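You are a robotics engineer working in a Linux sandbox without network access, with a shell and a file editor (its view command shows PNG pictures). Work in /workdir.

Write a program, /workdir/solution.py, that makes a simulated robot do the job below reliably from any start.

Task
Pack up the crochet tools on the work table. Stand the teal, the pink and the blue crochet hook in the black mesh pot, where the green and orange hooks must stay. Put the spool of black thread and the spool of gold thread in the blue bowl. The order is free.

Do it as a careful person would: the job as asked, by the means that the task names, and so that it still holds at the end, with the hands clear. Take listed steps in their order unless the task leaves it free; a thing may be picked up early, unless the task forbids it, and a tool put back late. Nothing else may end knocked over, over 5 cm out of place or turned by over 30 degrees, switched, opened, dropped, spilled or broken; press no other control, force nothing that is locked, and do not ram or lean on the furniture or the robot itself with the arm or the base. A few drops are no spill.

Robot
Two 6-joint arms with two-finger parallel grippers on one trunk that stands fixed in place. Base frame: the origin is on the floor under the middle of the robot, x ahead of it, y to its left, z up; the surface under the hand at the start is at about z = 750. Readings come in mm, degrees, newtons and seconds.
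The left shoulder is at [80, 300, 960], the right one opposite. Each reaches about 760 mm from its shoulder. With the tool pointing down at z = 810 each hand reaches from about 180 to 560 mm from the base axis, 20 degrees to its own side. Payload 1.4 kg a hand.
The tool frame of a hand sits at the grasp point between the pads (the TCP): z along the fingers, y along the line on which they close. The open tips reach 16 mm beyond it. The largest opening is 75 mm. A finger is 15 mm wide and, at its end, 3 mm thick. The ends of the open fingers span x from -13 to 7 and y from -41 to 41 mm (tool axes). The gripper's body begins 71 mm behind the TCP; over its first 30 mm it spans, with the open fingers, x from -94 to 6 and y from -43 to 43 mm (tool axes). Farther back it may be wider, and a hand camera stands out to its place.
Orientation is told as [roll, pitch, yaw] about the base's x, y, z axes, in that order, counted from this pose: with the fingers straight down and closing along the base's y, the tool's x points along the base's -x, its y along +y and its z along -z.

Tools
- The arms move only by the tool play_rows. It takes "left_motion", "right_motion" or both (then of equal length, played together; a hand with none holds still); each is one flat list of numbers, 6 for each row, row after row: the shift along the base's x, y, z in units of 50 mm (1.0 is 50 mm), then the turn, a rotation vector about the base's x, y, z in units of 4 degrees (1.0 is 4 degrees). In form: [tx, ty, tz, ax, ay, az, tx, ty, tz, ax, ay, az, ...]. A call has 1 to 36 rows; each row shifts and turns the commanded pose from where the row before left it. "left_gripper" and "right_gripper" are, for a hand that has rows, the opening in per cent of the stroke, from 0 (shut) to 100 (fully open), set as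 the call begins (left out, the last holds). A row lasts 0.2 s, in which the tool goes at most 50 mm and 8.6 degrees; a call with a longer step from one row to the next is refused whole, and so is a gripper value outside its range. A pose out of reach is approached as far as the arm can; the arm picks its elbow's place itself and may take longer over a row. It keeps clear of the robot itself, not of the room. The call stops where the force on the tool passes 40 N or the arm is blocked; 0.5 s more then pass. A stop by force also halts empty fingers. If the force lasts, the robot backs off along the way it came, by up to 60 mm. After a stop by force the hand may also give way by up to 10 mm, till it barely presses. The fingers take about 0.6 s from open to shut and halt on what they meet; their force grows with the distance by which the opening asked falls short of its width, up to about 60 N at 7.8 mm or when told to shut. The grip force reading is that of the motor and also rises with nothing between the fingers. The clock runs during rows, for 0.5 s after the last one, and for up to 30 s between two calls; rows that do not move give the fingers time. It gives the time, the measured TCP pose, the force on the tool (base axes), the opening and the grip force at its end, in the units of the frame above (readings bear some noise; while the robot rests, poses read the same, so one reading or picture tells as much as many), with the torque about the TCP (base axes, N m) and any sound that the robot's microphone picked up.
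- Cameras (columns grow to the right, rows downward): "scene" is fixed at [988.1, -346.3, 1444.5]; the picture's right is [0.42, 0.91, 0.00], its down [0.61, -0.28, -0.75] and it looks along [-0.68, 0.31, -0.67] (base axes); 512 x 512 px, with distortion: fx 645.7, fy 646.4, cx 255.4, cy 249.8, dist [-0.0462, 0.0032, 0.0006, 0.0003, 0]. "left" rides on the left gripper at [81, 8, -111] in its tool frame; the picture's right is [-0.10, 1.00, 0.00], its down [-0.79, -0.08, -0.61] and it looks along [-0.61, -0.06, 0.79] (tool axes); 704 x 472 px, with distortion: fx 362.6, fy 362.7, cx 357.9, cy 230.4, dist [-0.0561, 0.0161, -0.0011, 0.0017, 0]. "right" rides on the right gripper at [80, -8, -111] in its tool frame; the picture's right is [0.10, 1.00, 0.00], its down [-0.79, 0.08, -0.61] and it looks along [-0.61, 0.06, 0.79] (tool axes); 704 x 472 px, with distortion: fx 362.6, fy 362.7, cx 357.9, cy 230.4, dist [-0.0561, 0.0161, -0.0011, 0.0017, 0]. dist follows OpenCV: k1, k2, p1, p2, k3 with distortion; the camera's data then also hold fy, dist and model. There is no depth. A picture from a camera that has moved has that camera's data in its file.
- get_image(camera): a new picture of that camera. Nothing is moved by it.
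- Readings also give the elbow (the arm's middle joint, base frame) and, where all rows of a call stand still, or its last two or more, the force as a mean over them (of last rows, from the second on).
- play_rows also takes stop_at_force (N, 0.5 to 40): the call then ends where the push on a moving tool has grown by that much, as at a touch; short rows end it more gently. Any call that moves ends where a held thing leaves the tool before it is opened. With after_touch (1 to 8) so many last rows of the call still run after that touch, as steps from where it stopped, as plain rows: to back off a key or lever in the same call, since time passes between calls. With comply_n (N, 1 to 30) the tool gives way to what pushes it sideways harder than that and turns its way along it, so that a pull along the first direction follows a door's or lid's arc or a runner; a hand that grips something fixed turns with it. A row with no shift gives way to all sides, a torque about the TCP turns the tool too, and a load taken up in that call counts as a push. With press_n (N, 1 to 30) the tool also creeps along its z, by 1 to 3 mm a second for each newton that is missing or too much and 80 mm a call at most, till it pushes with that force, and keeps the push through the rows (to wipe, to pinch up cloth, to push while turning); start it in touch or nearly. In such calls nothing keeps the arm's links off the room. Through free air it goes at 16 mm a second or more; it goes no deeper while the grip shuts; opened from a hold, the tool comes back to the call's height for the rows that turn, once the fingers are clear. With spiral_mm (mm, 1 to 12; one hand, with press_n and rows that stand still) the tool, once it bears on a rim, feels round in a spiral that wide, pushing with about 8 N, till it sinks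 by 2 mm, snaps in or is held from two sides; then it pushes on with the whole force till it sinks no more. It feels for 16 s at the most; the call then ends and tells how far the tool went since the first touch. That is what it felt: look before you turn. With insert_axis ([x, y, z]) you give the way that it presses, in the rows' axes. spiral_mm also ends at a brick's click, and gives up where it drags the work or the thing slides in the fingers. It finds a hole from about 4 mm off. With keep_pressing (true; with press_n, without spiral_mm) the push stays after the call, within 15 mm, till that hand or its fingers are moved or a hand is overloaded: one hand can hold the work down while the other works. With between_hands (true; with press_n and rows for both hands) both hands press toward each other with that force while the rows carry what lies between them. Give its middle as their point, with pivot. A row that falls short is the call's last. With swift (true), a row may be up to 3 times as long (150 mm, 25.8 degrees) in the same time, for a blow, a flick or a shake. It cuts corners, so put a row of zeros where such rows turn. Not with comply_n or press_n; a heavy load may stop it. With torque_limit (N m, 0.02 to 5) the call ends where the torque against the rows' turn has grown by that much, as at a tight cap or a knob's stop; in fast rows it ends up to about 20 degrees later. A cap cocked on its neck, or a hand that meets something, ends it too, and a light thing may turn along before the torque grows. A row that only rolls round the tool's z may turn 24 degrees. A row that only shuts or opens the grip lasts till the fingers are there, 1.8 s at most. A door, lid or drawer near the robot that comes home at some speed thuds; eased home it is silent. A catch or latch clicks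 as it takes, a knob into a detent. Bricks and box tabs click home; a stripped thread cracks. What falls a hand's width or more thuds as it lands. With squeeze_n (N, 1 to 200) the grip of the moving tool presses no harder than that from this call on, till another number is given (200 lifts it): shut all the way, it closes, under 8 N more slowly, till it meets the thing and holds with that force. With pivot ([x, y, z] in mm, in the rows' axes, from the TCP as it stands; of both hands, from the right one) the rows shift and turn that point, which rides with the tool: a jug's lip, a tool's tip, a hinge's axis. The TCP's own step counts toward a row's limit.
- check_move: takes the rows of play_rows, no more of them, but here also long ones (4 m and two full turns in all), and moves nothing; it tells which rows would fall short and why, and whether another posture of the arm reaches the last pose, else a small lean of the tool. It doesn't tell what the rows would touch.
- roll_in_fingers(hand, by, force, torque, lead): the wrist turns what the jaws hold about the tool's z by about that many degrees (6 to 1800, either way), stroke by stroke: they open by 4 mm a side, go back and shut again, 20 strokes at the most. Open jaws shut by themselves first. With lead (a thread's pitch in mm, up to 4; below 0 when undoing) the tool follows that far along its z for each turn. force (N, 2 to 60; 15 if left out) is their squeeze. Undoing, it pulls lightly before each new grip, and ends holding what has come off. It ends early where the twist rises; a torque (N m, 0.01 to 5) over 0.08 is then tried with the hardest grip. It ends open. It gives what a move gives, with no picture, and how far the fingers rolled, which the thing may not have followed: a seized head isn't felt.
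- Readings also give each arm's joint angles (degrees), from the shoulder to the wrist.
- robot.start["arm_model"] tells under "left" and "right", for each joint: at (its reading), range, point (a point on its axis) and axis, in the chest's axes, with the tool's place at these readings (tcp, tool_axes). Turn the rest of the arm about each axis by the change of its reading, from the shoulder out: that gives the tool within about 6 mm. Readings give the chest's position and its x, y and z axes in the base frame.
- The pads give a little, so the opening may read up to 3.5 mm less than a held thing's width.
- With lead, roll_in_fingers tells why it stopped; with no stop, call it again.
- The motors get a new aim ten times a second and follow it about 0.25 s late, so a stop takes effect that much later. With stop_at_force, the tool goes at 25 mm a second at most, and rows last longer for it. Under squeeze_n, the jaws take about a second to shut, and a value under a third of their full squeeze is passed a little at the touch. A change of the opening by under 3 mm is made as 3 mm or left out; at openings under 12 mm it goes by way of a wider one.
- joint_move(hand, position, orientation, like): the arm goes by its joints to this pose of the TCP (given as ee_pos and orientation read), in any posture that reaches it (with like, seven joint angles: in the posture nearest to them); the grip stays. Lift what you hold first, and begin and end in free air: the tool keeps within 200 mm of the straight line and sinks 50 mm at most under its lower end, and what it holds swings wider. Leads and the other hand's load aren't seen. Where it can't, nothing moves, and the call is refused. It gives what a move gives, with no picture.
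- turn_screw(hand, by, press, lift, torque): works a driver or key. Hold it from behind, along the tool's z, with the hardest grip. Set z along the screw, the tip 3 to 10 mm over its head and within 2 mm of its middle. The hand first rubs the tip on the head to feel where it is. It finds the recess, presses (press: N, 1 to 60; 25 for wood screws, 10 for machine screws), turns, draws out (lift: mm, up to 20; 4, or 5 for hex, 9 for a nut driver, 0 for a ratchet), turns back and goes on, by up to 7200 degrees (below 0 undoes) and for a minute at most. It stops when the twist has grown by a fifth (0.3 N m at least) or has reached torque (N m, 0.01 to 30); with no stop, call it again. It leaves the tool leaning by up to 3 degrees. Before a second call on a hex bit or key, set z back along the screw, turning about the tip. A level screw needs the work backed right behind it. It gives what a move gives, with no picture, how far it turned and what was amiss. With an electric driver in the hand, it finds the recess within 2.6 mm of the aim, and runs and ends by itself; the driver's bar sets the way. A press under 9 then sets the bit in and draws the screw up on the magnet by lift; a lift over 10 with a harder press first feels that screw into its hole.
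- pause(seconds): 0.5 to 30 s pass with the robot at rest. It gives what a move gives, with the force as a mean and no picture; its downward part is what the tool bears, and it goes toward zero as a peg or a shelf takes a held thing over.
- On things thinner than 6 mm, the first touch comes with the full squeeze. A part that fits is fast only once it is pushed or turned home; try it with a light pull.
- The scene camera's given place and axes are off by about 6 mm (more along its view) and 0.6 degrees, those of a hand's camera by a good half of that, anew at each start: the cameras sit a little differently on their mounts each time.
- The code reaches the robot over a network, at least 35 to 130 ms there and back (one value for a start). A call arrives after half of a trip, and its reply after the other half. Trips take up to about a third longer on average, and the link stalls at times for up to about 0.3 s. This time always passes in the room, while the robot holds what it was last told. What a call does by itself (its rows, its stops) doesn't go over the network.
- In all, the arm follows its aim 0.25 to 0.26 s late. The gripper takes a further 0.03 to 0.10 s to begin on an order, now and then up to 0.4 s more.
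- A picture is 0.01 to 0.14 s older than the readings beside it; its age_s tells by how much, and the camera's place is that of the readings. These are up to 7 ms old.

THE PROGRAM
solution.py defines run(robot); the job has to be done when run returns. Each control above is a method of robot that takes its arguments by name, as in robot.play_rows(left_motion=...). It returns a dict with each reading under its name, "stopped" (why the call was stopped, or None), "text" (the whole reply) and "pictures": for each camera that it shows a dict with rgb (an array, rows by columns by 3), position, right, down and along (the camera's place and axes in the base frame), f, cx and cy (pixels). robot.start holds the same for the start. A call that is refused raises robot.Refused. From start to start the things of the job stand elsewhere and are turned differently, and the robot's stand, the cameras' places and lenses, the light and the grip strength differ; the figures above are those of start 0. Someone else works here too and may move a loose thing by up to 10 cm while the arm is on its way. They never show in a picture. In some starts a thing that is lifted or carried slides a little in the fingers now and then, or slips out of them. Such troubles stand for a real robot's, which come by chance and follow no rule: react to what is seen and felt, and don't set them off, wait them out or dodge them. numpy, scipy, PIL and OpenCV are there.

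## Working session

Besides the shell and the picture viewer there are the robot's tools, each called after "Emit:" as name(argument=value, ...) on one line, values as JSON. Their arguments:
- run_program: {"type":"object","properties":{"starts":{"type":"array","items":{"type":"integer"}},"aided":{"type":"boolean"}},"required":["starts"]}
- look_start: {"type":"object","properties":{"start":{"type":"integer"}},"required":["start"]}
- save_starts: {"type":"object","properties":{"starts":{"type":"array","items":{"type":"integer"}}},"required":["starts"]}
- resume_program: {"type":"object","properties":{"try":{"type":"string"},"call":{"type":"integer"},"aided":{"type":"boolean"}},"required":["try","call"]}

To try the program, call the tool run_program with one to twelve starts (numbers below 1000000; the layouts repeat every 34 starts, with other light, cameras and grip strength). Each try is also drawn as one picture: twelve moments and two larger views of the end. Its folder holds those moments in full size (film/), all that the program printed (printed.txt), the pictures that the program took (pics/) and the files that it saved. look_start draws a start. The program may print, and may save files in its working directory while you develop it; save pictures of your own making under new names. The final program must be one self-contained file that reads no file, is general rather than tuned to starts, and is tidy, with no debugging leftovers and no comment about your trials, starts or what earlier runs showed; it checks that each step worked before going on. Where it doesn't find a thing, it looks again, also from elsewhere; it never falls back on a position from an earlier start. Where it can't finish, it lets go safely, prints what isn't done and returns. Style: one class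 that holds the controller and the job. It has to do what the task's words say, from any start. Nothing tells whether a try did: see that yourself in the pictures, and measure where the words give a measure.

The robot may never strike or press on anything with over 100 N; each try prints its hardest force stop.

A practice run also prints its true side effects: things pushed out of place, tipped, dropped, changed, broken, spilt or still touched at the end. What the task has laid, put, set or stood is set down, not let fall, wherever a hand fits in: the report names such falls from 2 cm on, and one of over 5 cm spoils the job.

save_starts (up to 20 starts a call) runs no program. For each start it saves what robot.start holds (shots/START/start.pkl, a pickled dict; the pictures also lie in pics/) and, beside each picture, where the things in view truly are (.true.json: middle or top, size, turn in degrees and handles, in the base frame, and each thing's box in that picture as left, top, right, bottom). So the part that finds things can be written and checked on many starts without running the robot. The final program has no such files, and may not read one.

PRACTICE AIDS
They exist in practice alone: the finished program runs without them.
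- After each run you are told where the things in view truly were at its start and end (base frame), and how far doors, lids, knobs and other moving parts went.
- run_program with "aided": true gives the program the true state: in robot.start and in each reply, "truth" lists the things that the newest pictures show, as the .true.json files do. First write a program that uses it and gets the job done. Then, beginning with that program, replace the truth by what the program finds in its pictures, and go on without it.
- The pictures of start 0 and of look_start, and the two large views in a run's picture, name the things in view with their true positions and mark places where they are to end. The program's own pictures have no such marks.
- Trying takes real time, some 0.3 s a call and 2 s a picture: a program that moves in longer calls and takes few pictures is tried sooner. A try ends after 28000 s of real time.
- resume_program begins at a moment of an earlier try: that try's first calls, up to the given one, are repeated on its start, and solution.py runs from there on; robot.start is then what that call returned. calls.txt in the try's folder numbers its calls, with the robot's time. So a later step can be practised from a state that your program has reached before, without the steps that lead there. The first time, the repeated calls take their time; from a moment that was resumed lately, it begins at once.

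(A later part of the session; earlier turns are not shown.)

```bash
cd /workdir && cat src/k_ctl*
```

```text
# ---------------------------------------------------------------- the controller and the job

# Viewpoints of the left hand (TCP, heading, pitch, bank); the right hand takes their mirror images.
SURVEY = [((430, 290, 960), -75, 0, 5), ((560, 215, 975), -85, 12, 28), ((540, 120, 985), -35, 31, 0),
          ((430, 150, 985), -25, 9, 0), ((370, -50, 960), -20, 20, -5), ((400, 60, 950), 10, 0, -15), ((490, 110, 965), 70, 5, -15)]
SURVEY_SHIFTS = [(0, 0, 0), (-25, 20, 10), (-20, -20, -15)]
PARK = ((330, 340, 985), 0, 5, 0)

SPOOLS, LOOSE_HOOKS, POT_HOOKS = ("black", "gold"), ("teal", "pink", "blue"), ("green", "orange")

# Styles of grip on a hook (side and lean, see hook_grips) with their penalties, and the stubs left beyond the fingers.
HOOK_STYLES = {(1, -20): 1.0, (1, 0): 0.0, (1, 12): 0.0, (1, 24): 0.5, (-1, 0): 0.0, (-1, 15): 0.3, (-1, 23): 0.6, (-1, 30): 1.0, (-1, 38): 2.5}
END_STUBS, MIDDLE_STUBS = (15, 20, 11), (70, 50, 30, 15)
SQUEEZE = 25
MOST_TRIES, MOST_SURVEYS = 7, 18


class Setback(Exception):
    """A step did not work out; the job looks again and goes on from what it then sees."""


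def kind(name):
    return "hook" if is_hook(name) else "spool"


def cheapest(plans, complaint):
    if not any(plans):
        raise Setback(complaint)
    return min(filter(None, plans), key=lambda plan: plan.cost)


class Packer:
    def __init__(self, robot):
        self.robot = robot
        self.reading = robot.start
        self.calibration = {hand: ARM_MEAN.copy() for hand in SIDE}
        self.seat = {hand: nominal_seat(hand)[0] for hand in SIDE}
        self.command = {hand: self.read_pose(hand) for hand in SIDE}
        self.lead = {hand: np.zeros(6) for hand in SIDE}
        self.drift = {hand: np.zeros(6) for hand in SIDE}
        self.goal = {hand: self.joints(hand) for hand in SIDE}
        self.way_out = dict.fromkeys(SIDE)
        self.opening = {hand: STROKE for hand in SIDE}
        self.scene_pose = self.cloth = self.first_views = None
        self.heights = self.table = self.field = self.bowl = self.pot = None
        self.own_view = {}
        self.things, self.missed = {}, {}
        self.tries = dict.fromkeys(SPOOLS + LOOSE_HOOKS, 0)
        self.load = None
        self.chance = np.random.default_rng(0)

    # ------------------------------------------------------------ readings

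    def read_pose(self, hand):
        axes = Rotation.from_euler("xyz", self.reading[hand + "_orientation"], degrees=True).as_matrix()
        return np.array(self.reading[hand + "_ee_pos"], float), axes @ FINGERS_DOWN

    def joints(self, hand):
        q = inverse(hand, *self.read_pose(hand))
        coarse = np.delete(self.reading[hand + "_joint angles"], 2)
        return (q if np.abs(q - coarse).max() < 0.3 else coarse) - UNREAD * self.drift[hand]

    def pose(self, hand):
        """Where the tool truly is."""
        return true_pose(hand, self.joints(hand), self.calibration[hand])

    def width(self, hand):
        return self.reading[hand + "_gripper_width"]

    def solve(self, hand, p, axes):
        return motor_angles(hand, p, axes, self.calibration[hand])

    def skeleton(self, hand, q):
        return true_chain(hand, q, self.calibration[hand])

    # ------------------------------------------------------------ motion

    def play(self, hand, path, **options):
        """Command motor poses one row after another."""
        for first in range(0, len(path), 36):
            rows = []
            for p, axes in path[first:first + 36]:
                last_p, last_axes = self.command[hand]
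                rows += [*((p - last_p) / 50), *(to_rotvec(axes @ last_axes.T) / 4)]
                self.command[hand] = p, axes
            try:
                self.reading = self.robot.play_rows(**{hand + "_motion": [float(v) for v in rows]}, **options)
                trouble = self.reading["stopped"] or "out of reach" in self.reading["text"] and "out of reach"
            except self.robot.Refused as refusal:
                trouble = refusal
            if trouble:
                self.command[hand], self.goal[hand], self.lead[hand] = self.read_pose(hand), self.joints(hand), np.zeros(6)
                raise Setback(f"the {hand} arm's move was cut short ({trouble})")

    def resynchronise(self, hand):
        """Rows are relative, so after a stop the commanded pose is set outright once, in free air."""
        p, axes = forward(hand, self.goal[hand])
        angles = Rotation.from_matrix(axes @ FINGERS_DOWN).as_euler("xyz", degrees=True)
        try:
            self.reading = self.robot.joint_move(hand=hand, position=p.tolist(), orientation=angles.tolist(),
                                                 like=list(self.reading[hand + "_joint angles"]))
        except self.robot.Refused:
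            return
        self.command[hand] = p, axes

    def follow(self, hand, angles, speed=35.0, rest=1):
        """Run through closely spaced joint angles at up to speed mm a row, easing in and out.

        Against friction, each motor is told a little more than its angle in the direction in which it
        drifts, and the lead that settle() has found on top of that.
        """
        self.goal[hand], told = angles[-1], [inverse(hand, *self.command[hand])]
        for before, after in zip(angles, angles[1:]):
            self.drift[hand] = np.clip(self.drift[hand] + 2 * (after - before), -FRICTION, FRICTION)
            told.append(after + self.drift[hand] + self.lead[hand])
        angles = np.vstack([told[0], within_limits(np.array(told[1:]))])
        p, axes = forward(hand, angles)
        steps = np.max([np.linalg.norm(np.diff(p, axis=0), axis=1) / speed,
                        np.linalg.norm(to_rotvec(axes[1:] @ axes[:-1].transpose(0, 2, 1)), axis=1) / 7.5,
                        np.abs(np.diff(angles[:, 2])) / np.clip((angles[1:, 2] - STRAIGHT_ELBOW) / 7, 1, 8)], 0)
        clock = np.concatenate([[0], np.cumsum(steps + 1e-6)])
        count = int(np.ceil(clock[-1])) + 2
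        pace = np.minimum(np.minimum(np.arange(1, count + 1), np.arange(count, 0, -1)), 3.0)
        times = np.cumsum(pace) / pace.sum() * clock[-1]
        path = list(zip(*forward(hand, np.column_stack([np.interp(times, clock, q) for q in angles.T]))))
        self.play(hand, path + path[-1:] * rest)

    def goal_pose(self, hand):
        return true_pose(hand, self.goal[hand], self.calibration[hand])

    def glide(self, hand, p, axes, speed=12.0):
        """Move the tool in a straight line."""
        start, start_axes = self.goal_pose(hand)
        t = np.linspace(0, 1, 25)[:, None]
        line = start + t * (p - start)
        angles = within_limits(self.solve(hand, line, from_rotvec(t * to_rotvec(axes @ start_axes.T)) @ start_axes))
        if np.linalg.norm(true_pose(hand, angles, self.calibration[hand])[0] - line, axis=1).max() > 8:
            raise Setback(f"a straight move is beyond the {hand} arm's reach")
        self.way_out[hand] = self.way_out[hand] or (start, start_axes)
        self.follow(hand, angles, speed)

    def rebase(self, hand):
        """Book what the joints fall short of their goal as a lead, so that the next move makes up for it."""
        lead = np.clip(self.lead[hand] + 0.85 * (self.goal[hand] - self.joints(hand)), -3, 3)
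        self.goal[hand], self.lead[hand] = self.goal[hand] + self.lead[hand] - lead, lead

    def settle(self, hand, tolerance=2.0, tries=3):
        """Lead the joints on till the tool rests at its goal."""
        goal = self.goal[hand]
        for _ in range(tries):
            if np.linalg.norm(self.pose(hand)[0] - self.goal_pose(hand)[0]) < tolerance:
                break
            self.rebase(hand)
            self.follow(hand, np.array([self.goal[hand], goal]), rest=0)

    def descend(self, hand, p, axes, way, rises):
        """Come down on a line through p in stages, each making up for the error of the one before."""
        for rise in rises:
            self.rebase(hand)
            self.glide(hand, p + rise * way, axes, 12.0 if rise > 15 else 6.0)

    def travel(self, hand, goal, **options):
        """Move by the joints along the arch that keeps clearest of everything."""
        start = self.goal[hand]
        if np.abs(goal - start).max() < 0.5:
            return
        t = np.linspace(0, 1, 45)[:, None]
        swing, lift, bend, delay = combinations((0, -20, 20), (0, 5, 10, 18, 30), (0, 20, -20), (0, 0.17))
        detours = np.column_stack([swing, -lift - bend / 2, bend, -bend / 2, 0 * lift, 0 * lift])
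        paths = (start + ramp(t, delay[:, None, None], 1 - delay[:, None, None]) * (goal - start)
                 + ramp(np.minimum(t, 1 - t), 0, 0.25) * detours[:, None])
        paths = within_limits(paths)
        efforts = np.abs(detours).sum(1) / 100 + delay / 10
        best = None
        for i in np.argsort(efforts):
            if best and best.cost < efforts[i]:
                break
            room = self.clearance(hand, paths[i], self.width(hand), self.load)
            wanted = np.minimum(np.minimum(room[0] + 120 * t[:, 0], room[-1] + 120 * (1 - t[:, 0])), 35)
            cost = efforts[i] + np.maximum(wanted - room, 0).max() / 8
            if not best or cost < best.cost:
                best = Record(cost=cost, path=paths[i], safe=room.min() > min(room[0] - 3, room[-1] - 3, 6))
        if not best.safe:
            raise Setback(f"no clear way for the {hand} arm")
        self.lead[hand], self.way_out[hand] = np.zeros(6), None
        self.follow(hand, best.path, **options)

    def visit(self, hand, place):
        """Go to a viewpoint, given for the left hand."""
        (x, y, z), heading, pitch, bank = place
        axes = attitude(heading * SIDE[hand], pitch, bank * SIDE[hand])
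        self.travel(hand, self.solve(hand, np.array([x, y * SIDE[hand], z], float), axes), rest=2)

    def park(self):
        for hand in SIDE:
            self.visit(hand, PARK)

    def holds(self, hand):
        return bool(self.load) and self.load.hand == hand

    def set_opening(self, hand, opening, rows=4, **options):
        if opening != self.opening[hand]:
            self.opening[hand] = opening
            self.play(hand, [self.command[hand]] * rows, **{hand + "_gripper": float(100 * opening / STROKE)}, **options)

    # ------------------------------------------------------------ pictures and calibration

    def photograph(self, name):
        view = make_view(name, self.robot.get_image(camera=name)["pictures"][name])
        view.arms = {hand: (self.joints(hand), self.width(hand)) for hand in SIDE}
        if name in SIDE:
            view.q = self.joints(name)
            view.place, view.axes = camera_pose(name, view.q, self.seat[name], self.calibration[name])
        elif self.scene_pose:
            view.place, view.axes = self.scene_pose
        self.prepare(view, 4 if self.scene_pose else 14)
        return view

    def prepare(self, view, margin):
        view.hidden = robot_mask(view, {hand: (*self.skeleton(hand, q), w) for hand, (q, w) in view.arms.items()}, margin)
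        develop(view)

    def survey(self, shift):
        """Pictures of the whole table from the scene camera and from all viewpoints of both hands."""
        self.park()
        views = [self.photograph("scene")]
        for hand in SIDE:
            if not self.holds(hand):
                self.set_opening(hand, STROKE)
            for p, *angles in SURVEY:
                self.visit(hand, (np.add(p, shift), *angles))
                views.append(self.photograph(hand))
                if self.cloth:
                    register(views[-1], self.cloth, (12, 5), (4, 1.5))
            self.visit(hand, PARK)
        return views

    def calibrate(self, views):
        scene, waiting = views[0], views[1:]
        stated = scene.place, scene.axes
        for hand in SIDE:
            self.seat[hand] = seat_from_fingers(hand, [view for view in waiting if view.name == hand])
        placed, textures = [scene], [cloth_texture(scene)]
        for _ in range(3):
            for view in list(waiting):
                if register(view, blend_textures(textures), (40, 12, 5), (15, 5)):
                    waiting = [other for other in waiting if other is not view]
                    placed.append(view)
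                    textures.append(cloth_texture(view))
        for _ in range(2):
            self.calibration = adjust(placed, self.seat, self.calibration, stated)
            for view in waiting:
                view.place, view.axes = camera_pose(view.name, view.q, self.seat[view.name], self.calibration[view.name])
            for view in views:
                self.prepare(view, 4)
        self.scene_pose, self.cloth = (scene.place, scene.axes), blend_textures([cloth_texture(view) for view in placed])
        for hand in SIDE:
            view = next(view for view in views if view.name == hand)
            own = Record(name=hand, rgb=view.rgb, lens=view.lens, dist=view.dist, place=self.seat[hand], axes=nominal_seat(hand)[1])
            own.hidden = robot_mask(own, {hand: (np.zeros((5, 3)), np.eye(3), STROKE)}, 10)
            own.hidden[:14], own.place = 1, np.zeros(3)
            self.own_view[hand] = own
```

```bash
cd /workdir && cat src/l_plan*
```

```text
    # ------------------------------------------------------------ planning

    def distance(self, points, skip=()):
        """Distance from points to everything that stands on the table, but for the named things."""
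        parts = [np.full(points.shape[:-1], 200.0)]
        if self.field is not None:
            parts.append(on_grid(self.field, points))
        if self.bowl is not None and "bowl" not in skip:
            parts.append(wall_distance(points, self.bowl, BOWL_WALL) - 2.5)
        if self.pot is not None and "pot" not in skip:
            parts.append(wall_distance(points, self.pot, POT_WALL) - 1.5)
        parts += [thing_distance(points, name, ends) for name, ends in self.things.items() if name not in skip]
        return np.min(parts, 0)

    def arm_balls(self, hand, q):
        """The larger balls of an arm's shape."""
        balls, radii = robot_balls(hand, *self.skeleton(hand, q), self.width(hand))
        return balls[..., radii > 6, :], radii[radii > 6]

    def arm_gap(self, hand, balls, radii, other_angles):
        """By how much balls that move with one arm stay beyond the distance that is kept from the other."""
        coarse = (radii > 11) | (np.arange(len(radii)) % 6 == 0)
        balls, radii = balls[..., coarse, :], radii[coarse]
        return np.min([(np.linalg.norm(balls - centre, axis=-1) - radii).min(-1) - radius
                       for centre, radius in zip(*self.arm_balls(OTHER[hand], other_angles)) if radius > 8], 0) - 42

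    def clearance(self, hand, q, opening, load=None, skip=()):
        """The least gap between an arm, with the load that it holds, and the room or the other arm."""
        joints, tool = self.skeleton(hand, q)
        balls, radii = robot_balls(hand, joints, tool, opening)
        allowance = np.where(radii < 8, 12.0, 0)
        if load and load.hand == hand:
            held, held_radii = thing_balls(load.name, carry(joints[..., 4, :], tool, load.ends))
            balls, radii = np.concatenate([balls, held], -2), np.append(radii, held_radii)
            allowance = np.append(allowance, np.full(len(held_radii), 12.0))
        above = balls[..., 2] - radii - TABLE
        room = np.minimum(self.distance(balls, skip) - radii, above * np.where(radii == CAMERA_RADIUS, 3, 1) + allowance).min(-1)
        return np.minimum(room, self.arm_gap(hand, balls, radii, self.joints(OTHER[hand])))

    def rate(self, hand, p, axes, penalty, stages, skip=(), keep=1):
        """Costs of tool poses: their penalty plus their closeness to obstacles and to joint limits.

        Each stage is an offset from the pose and an opening with which the hand has to be clear there.
        Poses that cannot be among the keep cheapest are left at infinity, like those that are not possible.
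        """
        stages = [(np.broadcast_to(offset, p.shape), np.broadcast_to(opening, len(p))) for offset, opening in stages]
        costs = np.full(len(p), np.inf)
        rows = np.flatnonzero(penalty < 40)
        rows = rows[joint_margin(self.solve(hand, p[rows], axes[rows])) > 0]
        angles = np.array([self.solve(hand, p[rows] + offset[rows], axes[rows]) for offset, _ in stages])
        margin = joint_margin(angles).min(0)
        bound = penalty[rows] + 5 * np.exp(-np.maximum(margin, 0) / 6)
        order = [i for i in np.argsort(bound) if margin[i] > 0.7][:6000]
        for first in range(0, len(order), 250):
            batch = order[first:first + 250]
            if (costs < bound[batch[0]]).sum() >= keep:
                break
            room = np.min([self.clearance(hand, q[batch], opening[rows[batch]], skip=skip)
                           for q, (_, opening) in zip(angles, stages)], 0)
            costs[rows[batch]] = np.where(room > -2, bound[batch] + 12 * np.exp(-np.maximum(room, -2) / 5), np.inf)
        return costs

    def choose(self, hand, p, axes, penalty, stages, skip=(), **details):
        """The cheapest of the poses, with its row of each of the details; None if none is possible."""
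        costs = self.rate(hand, p, axes, penalty, stages, skip)
        if not np.isfinite(costs).any():
            return None
        i = costs.argmin()
        return Record(hand=hand, p=p[i], axes=axes[i], cost=costs[i], **{key: values[i] for key, values in details.items()})

    def plan_view(self, hand, points, penalty, coming):
        """A viewpoint that shows the points past both arms and is clear of the other arm's coming joint angles.

        The penalty is a function that rates the lines of sight. A little chance makes a second look differ from the first.
        """
        heading, pitch, bank, distance, aim = combinations(
            range(-120, 121, 15), range(-10, 71, 10), range(-45, 46, 15), (200, 260, 330, 400, 480, 560),
            [(-x, y, 1) for x in (0.3, 0.55, 0.85) for y in (0, -0.45, 0.45)])
        axes = attitude(heading, pitch, bank)
        sight = unit(np.einsum("nij,nj->ni", axes, aim))
        cameras = points.mean(0) - sight * distance[:, None]
        p = cameras - axes @ self.seat[hand]
        keep = (joint_margin(self.solve(hand, p, axes)) > 7) & (p[:, 2] > TABLE + 90)
        p, axes, sight, cameras, distance, aim = (values[keep] for values in (p, axes, sight, cameras, distance, aim))
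        own = self.own_view[hand]
        shown = seen_at(own, project(own, (points - cameras[:, None]) @ axes))
        lines = points - cameras[:, None]
        for centre, radius in zip(*self.arm_balls(OTHER[hand], self.joints(OTHER[hand]))):
            t = np.clip(((centre - cameras)[:, None] * lines).sum(-1) / (lines ** 2).sum(-1), 0, 1)
            shown &= np.linalg.norm(cameras[:, None] + t[..., None] * lines - centre, axis=-1) > radius + 6
        penalty = (penalty(sight) + distance / 150 + np.abs(aim[:, 1]) + 12 * (1 - shown.mean(1))
                   + 4 * ramp(p[:, 2], TABLE + 170, TABLE + 90) + self.chance.uniform(0, 1, len(p)))
        for q in coming:
            penalty += 45 * ramp(self.arm_gap(hand, *self.arm_balls(hand, self.solve(hand, p, axes)), q), 8, 0)
        return self.choose(hand, p, axes, penalty, [(0, STROKE), (-20 * UP, STROKE)])

    def plan_spool_pick(self, hand, name):
        ends = self.things[name][np.argsort(self.things[name][:, 2])]
        axis, middle = unit(ends[1] - ends[0]), ends.mean(0)
        bearing = np.degrees(np.arctan2(*(middle - foot(hand))[1::-1]))
        upright = abs(axis[2]) > 0.7
        pinches = [(-9, -8), (-12, 0), (-10, 6), (-5, 5), *((x, z) for x in (-9, -5, -1) for z in (9, 11.5, 13.5))] if upright else [(-2, 8), (0, 11)]
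        heading, pitch, roll, pinch, opening = combinations(
            bearing + np.array([0, 3, -3, 7, -7, 13, -13, 20, -20, 30, -30, 45, -45, 60, -60, 75, -75, 90, -90]),
            (0, 15, 30, 40, 47, 53, 57, 61, *range(64, 87, 2)), range(-48, 49, 8), pinches, (46, 34))
        axes = attitude(heading, pitch, 0 * pitch, roll)
        point = ends[1] if upright else middle
        p = point - np.einsum("nij,nj->ni", axes, np.insert(pinch, 1, 0, axis=1))
        grip = (ends - p[:, None]) @ axes
        skew = np.degrees(np.arcsin(np.abs(axes[:, :, 1] @ axis)))
        overlap = pad_overlap(grip + 0.7 * SPOOL_RADIUS * np.tan(np.radians(skew))[:, None, None] * unit(grip[:, :1] - grip[:, 1:]))
        penalty = 20 * np.exp(-overlap / 3.5) + skew / 5 + np.abs(pitch - 35) / 40 + np.abs(heading - bearing) / 90 + (46 - opening) / 20
        above = 24 * way_in(axes)
        stages = [(0, opening), (0, 22), (above, opening), (above + 26 * UP, opening), (70 * UP, 22)]
        return self.choose(hand, p, axes, penalty, stages, [name],
                           opening=opening, grip=grip, upright=np.full(len(p), upright), on_table=np.zeros(len(p), bool))

    def plan_spool_drop(self, hand, name, grip, upright):
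        """Where to set a spool down in the bowl, as nearly upright or lying as it was picked up."""
        spots = np.vstack([np.zeros((1, 3)), ring(9, 6), ring(14, 12), ring(19, 12), ring(25, 12)])
        bearing = np.degrees(np.arctan2(*(self.bowl - foot(hand))[1::-1]))
        axis = unit(grip[1] - grip[0])
        skew = np.degrees(np.arctan(axis[1] * axis[0] / (axis[0] ** 2 + 0.05)))
        spot, heading, pitch, roll = combinations(spots, bearing + np.arange(-90, 91, 15), range(0, 82, 3), (0, -skew))
        axes = attitude(heading, pitch, 0 * pitch, roll)
        rims = (grip[:, None] + ring(SPOOL_RADIUS, 8) @ frame(axis, [0, 1, 0])[:, [1, 2, 0]].T).reshape(-1, 3)
        p = self.bowl + spot - axes @ grip.mean(0)
        points = carry(p, axes, rims)
        floor = TABLE + 2.5 + np.interp(from_axis(points, self.bowl), *BOWL_WALL.T)
        p = p + UP * ((floor - points[..., 2]).max(1) + 1)[:, None]
        ends = carry(p, axes, grip)
        tilt = np.abs(np.degrees(np.arcsin(np.clip(np.abs(axes[:, 2] @ axis), 0, 1))) - 90 * upright)
        balls, radii = thing_balls(name, ends)
        gap = np.min([(self.distance(balls + UP * lift, [name, "bowl"]) - radii).min(1) for lift in (0, 30)], 0)
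        waiting = sum(not self.is_packed(other) for other in SPOOLS if other != name)
        penalty = (tilt / 3 + np.abs(from_axis(spot, 0) - 13 * waiting) / 6 + 12 * np.exp(-np.maximum(gap, -20) / 3)
                   + np.abs(heading - bearing) / 90)
        stages = [(rise * UP, 22) for rise in (0, 35, 70)] + [(rise * way_in(axes), 36) for rise in (0, 35, 70)]
        return self.choose(hand, p, axes, penalty, stages, [name], ends=ends, on_table=np.zeros(len(p), bool))

    def plan_hook_pick(self, hand, name, styles, stubs, askew=False):
        """A grip on a hook; styles maps a side and lean of the fingers (see hook_grips) to its penalty."""
        ends, radius = self.things[name], HOOK_RADIUS[name]
        flat = ends[:, 2].max() < TABLE + 8
        jaws = [(28, 0), (19, 0), (13, 0)] + [(opening, s * (opening / 2 - radius - gap)) for opening, gap in ((19, 4), (13, 2)) for s in (1, -1)]
        end, stub, style, jaw, depth, spin, skew = combinations(
            (0, 1), stubs, [(*style, cost) for style, cost in styles.items()], jaws if flat else jaws[:2], (0,) if flat else (1, 6),
            ((0, 8, -8, 16, -16) if askew else (0,)) if flat else range(-45, 46, 15), (0, 15, -15, 30, -30) if askew else (0,))
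        grip, down = hook_grips(name, stub, style[:, 0], style[:, 1], depth)
        along = unit(ends[1] - ends[0]) * (1 - 2 * end[:, None])
        pinch = ends[end.astype(int)] + stub[:, None] * along
        axes = turn(2, skew) @ frame(along, -UP) @ turn(0, spin) @ np.swapaxes(frame(grip[:, 1] - grip[:, 0], down), 1, 2)
        p = pinch - np.einsum("nij,nj->ni", axes, grip[:, 0] + stub[:, None] * unit(grip[:, 1] - grip[:, 0])) + jaw[:, 1:] * axes[:, :, 1]
        tips = carry(p, axes, np.insert(PAD[:3], 1, 0, axis=1))[..., 2].min(1)
        p = p + UP * np.maximum(TABLE - tips, 0)[:, None]
        penalty = (style[:, 2] + np.abs(stub - stubs[0]) / (0.8 * stubs[0]) + (28 - jaw[:, 0]) / 8 + np.abs(jaw[:, 1]) / 2
                   + np.abs(spin) / (3 if flat else 15) + np.abs(skew) / 4 + (depth == 1))
        opening = jaw[:, 0]
        return self.choose(hand, p, axes, penalty, [(0, opening), (0, opening / 2 + radius), (0, 2 * radius), (30 * UP, opening), (70 * UP, STROKE)],
                           [name], opening=opening, grip=grip, down=down, style=style, on_table=tips < TABLE + 1)

    def plan_insertion(self, name, grip):
        """The freest way for the right hand to stand a hook on the floor of the pot."""
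        disc = np.vstack([np.zeros((1, 3)), ring(10, 6), ring(18, 12), ring(25, 16), ring(30, 20)]) + self.pot
        tip, mouth = combinations(disc + UP * (POT_FLOOR + 3 - POT_RIM), disc)
        up = unit(mouth - tip)
        line = tip[:, None] + np.arange(0, 160, 5.0)[:, None] * up[:, None]
        wall = np.where(line[..., 2] < POT_RIM + 8, POT_RADIUS - 3 - from_axis(line, self.pot), 50)
        gap = np.minimum(self.distance(line, [name, "pot"]), wall + 1).min(1) - HOOK_RADIUS[name]
        lean = np.degrees(np.arccos(up[:, 2]))
        line_cost = 12 * np.exp(-np.maximum(gap, -20) / 4) + np.abs(lean - 15) / 15
        index, spin = combinations(np.argsort(line_cost)[:300], range(0, 360, 15))
        index = index.astype(int)
        axes = frame(-up[index], [1.0, 0, 0]) @ turn(0, spin) @ frame(grip[1] - grip[0], [0, 1.0, 0]).T
        p, up = tip[index] - axes @ grip[1], up[index]
        retreat = 45 * unit(0.5 * UP - axes[:, :, 2])
        toward_hand = -(unit(axes[:, :2, 2]) * up[:, :2]).sum(1)
        stages = [(0, 24), (retreat / 2, 24), (retreat, 24)] + [(up * rise, 5) for rise in (25, 55, 135)]
        return self.choose("right", p, axes, line_cost[index] + 8 * np.maximum(toward_hand + 0.1, 0), stages, [name],
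                           up=up, retreat=retreat, gap=gap[index])

    def insertion_styles(self, name):
        """The styles of grip from which the right hand can stand a hook in the pot, with their costs."""
        plans = {style: self.plan_insertion(name, hook_grips(name, np.array(float(END_STUBS[0])), *np.array(style, float), 0)[0])
                 for style in HOOK_STYLES}
        return {style: HOOK_STYLES[style] + plan.cost for style, plan in plans.items() if plan}

    def free_spots(self, name, styles):
        """Places on the bare table for a hook, with the cost of the right hand's grip on it there."""
        x, y, angle = combinations(np.arange(330, 640, 15), np.arange(-330, 200, 15), range(0, 180, 15))
        along = turn(2, angle)[:, :, 0]
        ends = np.column_stack([x, y, 0 * x + TABLE + HOOK_RADIUS[name]])[:, None] + np.array([[-0.5], [0.5]]) * HOOK_LENGTH * along[:, None]
        points = thing_balls(name, ends)[0][:, [0, 2, 4, 6, 8, 10, 12, 14, 16, 19]]
        room = np.minimum(self.distance(points, [name]), on_grid(GROUND_STEP * ndimage.distance_transform_edt(self.table), points) - 10).min(1)
        ends, crowding = ends[room > 12], 20 * np.exp(-room[room > 12] / 10)
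        ends, crowding = np.vstack([ends, ends[:, ::-1]]), np.tile(crowding, 2)
        costs = np.full(len(ends), np.inf)
        for style, cost in styles.items():
            grip, down = hook_grips(name, np.array(float(END_STUBS[0])), *np.array(style, float), 0)
            axes = frame(ends[:, 1] - ends[:, 0], -UP) @ frame(grip[1] - grip[0], down).T
            costs = np.minimum(costs, self.rate("right", ends[:, 0] - axes @ grip[0], axes, crowding + cost,
                                                [(0, 28), (70 * UP, STROKE)], [name], keep=700))
        return ends[np.isfinite(costs)], costs[np.isfinite(costs)]

    def plan_lay(self, hand, name, grip, down, spots):
        """Where a hand can lay its hook down on one of the free spots."""
        if not len(spots[0]):
            return None
        ends, costs = np.vstack([spots[0], spots[0][:, ::-1]]), np.tile(spots[1], 2)
        axes = frame(ends[:, 1] - ends[:, 0], -UP) @ frame(grip[1] - grip[0], down).T
        p = ends[:, 0] - axes @ grip[0]
        p = p + UP * np.maximum(TABLE - carry(p, axes, np.insert(PAD[:3], 1, 0, axis=1))[..., 2].min(1), 0)[:, None]
        return self.choose(hand, p, axes, costs, [(0, 20), (70 * UP, 20)], [name],
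                           ends=ends, opening=np.full(len(p), 20), on_table=np.ones(len(p), bool))

    def plan_relay(self, name, spots):
        """A grip with which a hand can move a hook to one of the free spots."""
        plans = []
        for hand in SIDE:
            for style, penalty in HOOK_STYLES.items():
                plan = self.plan_hook_pick(hand, name, {style: penalty}, MIDDLE_STUBS, askew=True)
                lay = plan and self.plan_lay(hand, name, plan.grip, plan.down, spots)
                if lay:
                    plan.cost += lay.cost
                    plans.append(plan)
        return min(plans, key=lambda plan: plan.cost, default=None)
```

```bash
cd /workdir && cat src/m_job*
```

```text
    # ------------------------------------------------------------ what stands where

    def is_home(self, name, ends):
        """Whether a thing with these ends is in the bowl, or stands in the pot."""
        if not is_hook(name):
            return from_axis(ends.mean(0), self.bowl) < BOWL_RADIUS - 12 and ends[:, 2].mean() < BOWL_RIM + 5
        low, high = ends[np.argsort(ends[:, 2])]
        if high[2] < POT_RIM or low[2] > TABLE + 35:
            return False
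        return from_axis(np.array([low, meet_plane(low, high - low, self.pot)]), self.pot).max() < POT_RADIUS + 6

    def is_packed(self, name):
        return name in self.things and self.is_home(name, self.things[name])

    def over_table(self, points):
        within = (np.abs(points - GROUND.mean((0, 1)))[..., :2] < [320, 495]).all(-1)
        return within & (points[..., 2] > TABLE - 2) & (points[..., 2] < TABLE + 160)

    def around_pot(self, points):
        return (from_axis(points, self.pot) < POT_RADIUS + 25) & self.over_table(points)

    def hook_on_table(self, views, name):
        hook = find_hook(views, name, self.over_table, (UP * (TABLE + HOOK_RADIUS[name]), UP))
        return hook if hook and hook.share > 0.2 and hook.score > 0.45 * hook.share else None

    def vacant(self, points, name):
        """Which points are not taken up by the other spool."""
        others = [segment_distance(points, *self.things[other]) for other in SPOOLS if other != name and other in self.things]
        return np.min([np.full(len(points), np.inf), *others], 0) > 1.4 * SPOOL_RADIUS

    def hook_in_pot(self, views, name):
        """A hook in or on the pot; the mesh dims one that stands in it."""
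        hook = find_hook(views, name, self.around_pot)
        return hook and best_of([hook], 0.13 if self.is_home(name, hook.ends) else 0.4)

    def spool_in_bowl(self, views, name):
        def inside(points):
            return (from_axis(points, self.bowl) < 34) & self.vacant(points, name)

        steep = [view for view in views if unit(view.place - self.bowl)[2] > 0.6]
        return steep and best_of([find_spool(steep, name, BOWL_FLOOR, inside, SPOOL_TILTS)], 0.15)

    def spool_on_table(self, views, name):
        def inside(points):
            near = np.minimum(*(from_axis(points, foot(hand)) for hand in SIDE)) < 830
            return near & (from_axis(points, self.bowl) > BOWL_RADIUS - 10) & self.vacant(points, name)

        standing = best_of([find_spool(views, name, TABLE, inside)], 0.27)
        return standing or self.first_views and best_of([find_spool(views, name, TABLE, inside, SPOOL_TILTS, self.first_views)], 0.17)

    def identify(self, views, name):
        """The best match for a thing anywhere."""
        if not is_hook(name):
            return best_of([self.spool_in_bowl(views, name), self.spool_on_table(views, name)], 0)
        found = self.hook_in_pot(views, name)
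        if name in LOOSE_HOOKS:
            found = best_of([found, best_of([self.hook_on_table(views, name)], 0.3)], 0)
            if not best_of([found], 0.55):
                found = best_of([found, best_of([find_hook(views, name, self.over_table)], 0.35)], 0)
        return found

    def take_stock(self, views):
        """Find the vessels and all things in a survey, and map the clutter; what is packed stays so unless it shows elsewhere."""
        bowl, pot = find_vessel(views, "bowl"), find_vessel(views, "pot")
        if min(bowl.score, pot.score) < 0.25:
            raise Setback("the bowl or the pot is not in sight")
        packed = {name: ends + (pot.centre - self.pot if is_hook(name) else bowl.centre - self.bowl)
                  for name, ends in self.things.items() if self.is_packed(name)}
        self.bowl, self.pot, self.things = bowl.centre, pot.centre, packed
        for name in SPOOLS[::-1] + LOOSE_HOOKS + POT_HOOKS:
            if not self.load or name != self.load.name:
                match = self.identify(views, name)
                if name not in packed or match and match.score > (0.3 if self.is_home(name, match.ends) else 0.5):
                    self.note(name, match)
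        self.first_views = self.first_views or views
        shapes = [np.vstack([self.bowl + ring(r, 24) - UP * drop for r, drop in ((58, 0), (54, 25), (36, 46))]),
                  np.vstack([self.pot + ring(43, 24) - UP * drop for drop in (0, 98)])]
        for name, ends in self.things.items():
            radius = HOOK_RADIUS.get(name, SPOOL_RADIUS) + 3
            shapes.append((ends[:, None] + ring(radius, 12) @ frame(ends[1] - ends[0], [0.01, 0, 1])[:, [1, 2, 0]].T).reshape(-1, 3))
        self.heights, self.table = measure_ground(views, shapes)
        self.heights[(from_axis(GROUND, self.bowl) < BOWL_RADIUS - 5) | (from_axis(GROUND, self.pot) < POT_RADIUS)] = 0
        for name, ends in self.things.items():
            self.heights[(thing_distance(GROUND, name, ends) < 6) & (self.heights < 8)] = 0
        self.field = distance_field(self.heights)

    def look_from(self, hand, points, penalty, coming=()):
        plan = cheapest([self.plan_view(hand, points, penalty, coming)], f"the {hand} camera finds no viewpoint")
        self.travel(hand, self.solve(hand, plan.p, plan.axes), rest=2)
        self.set_opening(hand, STROKE)
        return self.photograph(hand)

    def check_vessel(self, views, name):
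        """See that a vessel stands where it is thought to, and align each view that shows it well with it."""
        centre = self.pot if name == "pot" else self.bowl
        fits = [fit_rim([view], name, centre, frame(centre - view.place, [0.01, 0, 1])[:, 1:]) for view in views]
        if not best_of(fits, 0.55):
            raise Setback(f"the {name} is not where it was")
        for view, fit in zip(views, fits):
            if fit.score > 0.35:
                view.place = view.place + centre - fit.centre

    def inspect_bowl(self, hand):
        """Find the spools in the bowl anew."""
        self.visit(OTHER[hand], PARK)
        view = self.look_from(hand, self.bowl + ring(BOWL_RADIUS, 8), lambda sight: 8 * np.abs(sight[:, 2] + 0.85))
        views = [view, self.photograph("scene")]
        self.check_vessel(views, "bowl")
        names = [name for name in SPOOLS[::-1] if self.is_packed(name) or name not in self.things]
        self.things = {name: ends for name, ends in self.things.items() if name not in names}
        for name in names:
            self.note(name, self.spool_in_bowl(views, name))

    def inspect_pot(self):
        """Find the hooks in the pot anew."""
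        points = self.pot + np.vstack([ring(POT_RADIUS, 6), ring(60, 6) + 32 * UP, -90 * UP])
        views = [self.look_from("right", points, lambda sight: 10 * (1 + sight[:, 2]))]
        first = unit(self.pot - views[0].place)
        views.append(self.look_from("left", points, lambda sight: 6 * np.abs(sight @ first - 0.6) + 15 * np.maximum(sight[:, 2] + 0.55, 0)))
        views.append(self.photograph("scene"))
        self.check_vessel(views, "pot")
        for name in HOOK_RADIUS:
            if self.is_packed(name) or name not in self.things:
                self.note(name, self.hook_in_pot(views, name))

    def note(self, name, match):
        self.things.pop(name, None)
        if match:
            self.things[name] = match.ends

    # ------------------------------------------------------------ picking up and letting go

    def hover(self, name, plan):
        hand = plan.hand
        self.travel(hand, self.solve(hand, plan.p + 24 * way_in(plan.axes) + UP * (46 if is_hook(name) else 26), plan.axes))
        self.settle(hand, 3.0, 2)

    def sight_spool(self, view, name):
        """A resting spool's place, corrected by a close view as far as that shows it clearly; None if it is gone."""
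        ends = self.things[name]
        view.hidden = view.hidden | behind_clutter(view, self.heights, np.linalg.norm(ends.mean(0) - view.place) - 15)
        if not seen_at(view, project(view, ends[ends[:, 2].argmax()] + ring(SPOOL_RADIUS, 8) - 8 * UP)).all():
            return Record(ends=ends)
        match = best_of([aim_at_spool(view, name, ends)], 0.13)
        return match and Record(ends=ends + ramp(match.score, 0.25, 0.5) * (match.ends - ends) * [1, 1, 0])

    def look_again(self, view, name):
        """Correct a thing's place from one close view; if that misses it again where a new survey found it, the survey holds."""
        expected = self.things[name]
        if not is_hook(name):
            match = self.sight_spool(view, name)
        elif expected[:, 2].max() > TABLE + 8:
            match = best_of([fit_hook([view], name, expected)], 0.15)
        else:
            match = self.hook_on_table([view], name)
        if match:
            self.things[name] = match.ends
        elif np.linalg.norm(self.missed.get(name, 0) - expected.mean(0)) > 6:
            self.missed[name] = expected.mean(0)
            raise Setback(f"the {name} {kind(name)} is not seen where it was")
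        for other in LOOSE_HOOKS:
            if other != name and other in self.things and self.things[other][:, 2].max() < TABLE + 8:
                hook = self.hook_on_table([view], other)
                if hook and hook.share > 0.4:
                    self.things[other] = hook.ends

    def approach(self, name, plan, replan):
        """Hover over a thing and look at it; the plan as corrected by that, or None if it has to be made anew."""
        hand, expected = plan.hand, self.things[name]
        self.set_opening(hand, STROKE if is_hook(name) else 60)
        self.hover(name, plan)
        self.look_again(self.photograph(hand), name)
        if np.linalg.norm(self.things[name].mean(0) - expected.mean(0)) > 15:
            return None
        better = replan()
        if better and (np.linalg.norm(better.p - plan.p) > 15 or np.linalg.norm(to_rotvec(better.axes @ plan.axes.T)) > 10):
            self.hover(name, better)
        return better

    def lower(self, plan, way=UP):
        """Come down on a pose; on the table, till the fingertips rest on the cloth."""
        hand, p, axes = plan.hand, plan.p, plan.axes
        self.descend(hand, p, axes, way, (24, 12) if plan.on_table else (24, 12, 0))
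        if plan.on_table:
            self.settle(hand, 2.5, 2)
            for depth in (2, 5, 8, 11):
                before = self.pose(hand)[0][2]
                self.glide(hand, p - depth * UP, axes, 6.0)
                height = self.pose(hand)[0][2]
                if height > before - 1.2 and height < p[2] + 1:
                    break

    def check_grip(self):
        if self.width(self.load.hand) < self.load.least:
            raise Setback(f"the {self.load.name} {kind(self.load.name)} is not between the fingers")

    def grasp(self, name, plan, spots=None):
        """Take a thing and lift it; with spots, it is only to be laid down again on one of them."""
        hand = plan.hand
        self.set_opening(hand, plan.opening)
        self.lower(plan, way_in(plan.axes))
        if not is_hook(name):
            self.centre_on_spool(name, plan)
        self.load = Record(hand=hand, name=name, ends=plan.grip, plan=plan, spots=spots, tries=0, least=0.7 if is_hook(name) else 10)
        del self.things[name]
        self.set_opening(hand, 0, 7, squeeze_n=SQUEEZE)
        self.check_grip()
        self.lead[hand] = np.zeros(6)
        self.glide(hand, plan.p + 70 * UP, plan.axes)
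        self.check_grip()

    def release(self, opening, retreat):
        hand, name = self.load.hand, self.load.name
        self.things[name] = carry(*self.pose(hand), self.load.ends)
        self.load = None
        p, axes = self.goal_pose(hand)
        self.way_out[hand] = p + retreat, axes
        self.set_opening(hand, opening, 5)
        self.glide(hand, *self.way_out[hand], 8.0)

    def put_down(self, plan):
        """Set the load down on the table."""
        self.travel(plan.hand, self.solve(plan.hand, plan.p + 70 * UP, plan.axes))
        self.check_grip()
        self.lower(plan)
        self.release(plan.opening, 75 * UP)

    # ------------------------------------------------------------ spools

    def centre_on_spool(self, name, plan):
        """With the open fingers round a spool, take out what is left of the error."""
        match = self.sight_spool(self.photograph(plan.hand), name)
        if match and np.linalg.norm(shift := (match.ends - self.things[name]).mean(0)) > 1.5:
            self.rebase(plan.hand)
            self.glide(plan.hand, plan.p + shift, plan.axes, 6.0)
        self.settle(plan.hand, 2.0)

    def take_spool(self, name):
        """Take a spool with the hand that suits it best; False if neither can."""
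        plans = [plan for hand in SIDE if (plan := self.plan_spool_pick(hand, name))]
        for plan in plans:
            drop = self.plan_spool_drop(plan.hand, name, plan.grip, plan.upright)
            plan.cost += drop.cost / 2 if drop else 30
        plan = min(plans, key=lambda plan: plan.cost, default=None)
        if plan and (better := self.approach(name, plan, lambda: self.plan_spool_pick(plan.hand, name))):
            self.grasp(name, better)
        return bool(plan)

    def place_spool(self):
        hand, name = self.load.hand, self.load.name
        drop = cheapest([self.plan_spool_drop(hand, name, self.load.ends, self.load.plan.upright)], f"no way into the bowl for the {name} spool")
        self.travel(hand, self.solve(hand, drop.p + 70 * UP, drop.axes))
        self.check_grip()
        self.check_vessel([self.photograph(hand), self.photograph("scene")], "bowl")
        self.lower(drop)
        self.check_grip()
        self.release(36, 70 * way_in(drop.axes))
        self.inspect_bowl(hand)
        if not self.is_packed(name):
            raise Setback(f"the {name} spool is not seen in the bowl")

    # ------------------------------------------------------------ hooks

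    def take_hook(self, name):
        """Take a hook by its end with the right hand, or else so as to lay it where that can be done; False if neither."""
        styles = self.insertion_styles(name)
        if not styles:
            return False
        plan, spots = self.plan_hook_pick("right", name, styles, END_STUBS), None
        if not plan or plan.cost > min(styles.values()) + 7:
            free = self.free_spots(name, styles)
            relay = self.plan_relay(name, free)
            if relay and (not plan or relay.cost + 3 < plan.cost):
                plan, spots = relay, free
        if plan and (better := self.approach(name, plan, lambda: self.plan_hook_pick(
                plan.hand, name, {tuple(plan.style[:2]): 0}, MIDDLE_STUBS if spots else END_STUBS, askew=bool(spots)))):
            self.grasp(name, better, spots)
        return bool(plan)

    def measure_grip(self, view):
        """Find how the hook sits between the fingers; gives how far its tip is from where it was thought to be."""
        name, (p, axes) = self.load.name, self.pose("right")
        views = [view, self.photograph("scene")]
        self.check_vessel(views, "pot")
        hook = find_hook(views, name, lambda points: np.linalg.norm(points - p, axis=-1) < 160, (p, axes[:, 1]), 2.5)
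        if not hook or hook.share < 0.3 or hook.score < 0.25 * hook.share:
            raise Setback(f"the {name} hook is not seen in the hand")
        grip = (hook.ends - p) @ axes
        before, self.load.ends = self.load.ends, grip[np.argsort(np.linalg.norm(grip, axis=1))]
        return self.load.ends[1] - before[1]

    def stand_hook(self):
        """Hold the hook over the pot, measure with the left camera how it sits in the fingers, and lower it."""
        name = self.load.name
        for _ in range(4):
            plan = cheapest([self.plan_insertion(name, self.load.ends)], f"no way into the pot for the {name} hook")
            self.travel("right", self.solve("right", plan.p + 135 * plan.up, plan.axes))
            self.settle("right", 2.0)
            self.check_grip()
            p, axes = self.pose("right")
            ends, normal = carry(p, axes, self.load.ends), axes[:, 1]
            points = np.vstack([np.linspace(ends[0] * 0.7 + ends[1] * 0.3, ends[1] - 15 * plan.up, 6), self.pot + ring(POT_RADIUS, 4)])
            coming = [self.solve("right", plan.p + offset, plan.axes) for offset in (65 * plan.up, 0, plan.retreat)]
            error = self.measure_grip(self.look_from(
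                "left", points, lambda sight: 8 * (1 - np.abs(sight @ normal)) ** 2 + 10 * np.maximum(sight[:, 2] + 0.45, 0), coming))
            if np.linalg.norm(error) > 8:
                continue
            p = plan.p - axes @ error
            self.descend("right", p, plan.axes, plan.up, (120, 108))
            self.settle("right", 2.0, 2)
            self.descend("right", p, plan.axes, plan.up, (75,))
            error = self.measure_grip(self.photograph("left"))
            if np.linalg.norm(np.cross(axes @ error, plan.up)) < 8:
                break
            self.glide("right", p + 145 * plan.up, plan.axes)
        else:
            raise Setback(f"the {name} hook keeps moving in the fingers")
        self.descend("right", p, plan.axes, plan.up, (40, 14, 0))
        self.check_grip()
        self.release(24, plan.retreat)
        self.inspect_pot()
        if not self.is_packed(name):
            raise Setback(f"the {name} hook is not seen standing in the pot")

    # ------------------------------------------------------------ the job

    def deliver(self):
        """Bring the load to where it belongs; after several failures, back to the table."""
        load = self.load
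        load.tries += 1
        self.check_grip()
        if load.spots:
            self.put_down(self.plan_lay(load.hand, load.name, load.plan.grip, load.plan.down, load.spots) or load.plan)
        elif load.tries > 3:
            self.put_down(load.plan)
        elif is_hook(load.name):
            self.stand_hook()
        else:
            self.place_spool()

    def pending(self):
        return [name for name in self.tries if not self.is_packed(name) and self.tries[name] < MOST_TRIES]

    def pack(self):
        """Pack all that is in sight and within reach, then check the bowl and the pot."""
        postponed = set()
        if not self.load and any(name not in self.things for name in HOOK_RADIUS):
            self.inspect_pot()
        while True:
            if self.load:
                self.deliver()
            self.park()
            names = [name for name in self.pending() if name in self.things and name not in postponed]
            if not names:
                break
            name = min(names, key=lambda name: self.tries[name] // 2)
            self.tries[name] += 1
            if not (self.take_hook if is_hook(name) else self.take_spool)(name):
                postponed.add(name)
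        if not postponed:
            self.inspect_bowl("right")
            self.inspect_pot()
        for name in self.pending():
            self.tries[name] += 2
        if self.pending():
            raise Setback("not yet in its place: " + ", ".join(f"the {name} {kind(name)}" for name in self.pending()))

    def recover(self):
        """Bring both hands clear by the way they came, keeping hold of what is still held."""
        if self.load:
            hand = self.load.hand
            self.play(hand, [self.command[hand]] * 5)
            if self.width(hand) < self.load.least:
                opening, self.load = self.load.plan.opening, None
                self.set_opening(hand, opening)
        for hand in SIDE:
            if self.way_out[hand]:
                self.lead[hand] = np.zeros(6)
                self.glide(hand, *self.way_out[hand])
            self.visit(hand, PARK)
            self.resynchronise(hand)

    def work(self):
        """Survey and pack till all is done; after a setback, start over from what a new survey shows."""
        for attempt in range(MOST_SURVEYS):
            try:
                if attempt:
                    self.recover()
                views = self.survey(SURVEY_SHIFTS[attempt % len(SURVEY_SHIFTS)])
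                if not self.own_view:
                    self.calibrate(views)
                self.take_stock(views)
                self.pack()
                break
            except (Setback, ValueError) as setback:
                print(f"Looking again, because {setback}.")
        self.finish()

    def finish(self):
        try:
            if self.load:
                self.recover()
            if self.load:
                self.put_down(self.load.plan)
            self.park()
        except Setback as setback:
            print(f"The hands could not be brought clear: {setback}.")
        left = [f"the {name} {kind(name)}" for name in SPOOLS + LOOSE_HOOKS + POT_HOOKS if not self.is_packed(name)]
        print(f"Not done, or not seen in its place: {', '.join(left)}." if left else "All is packed.")
```

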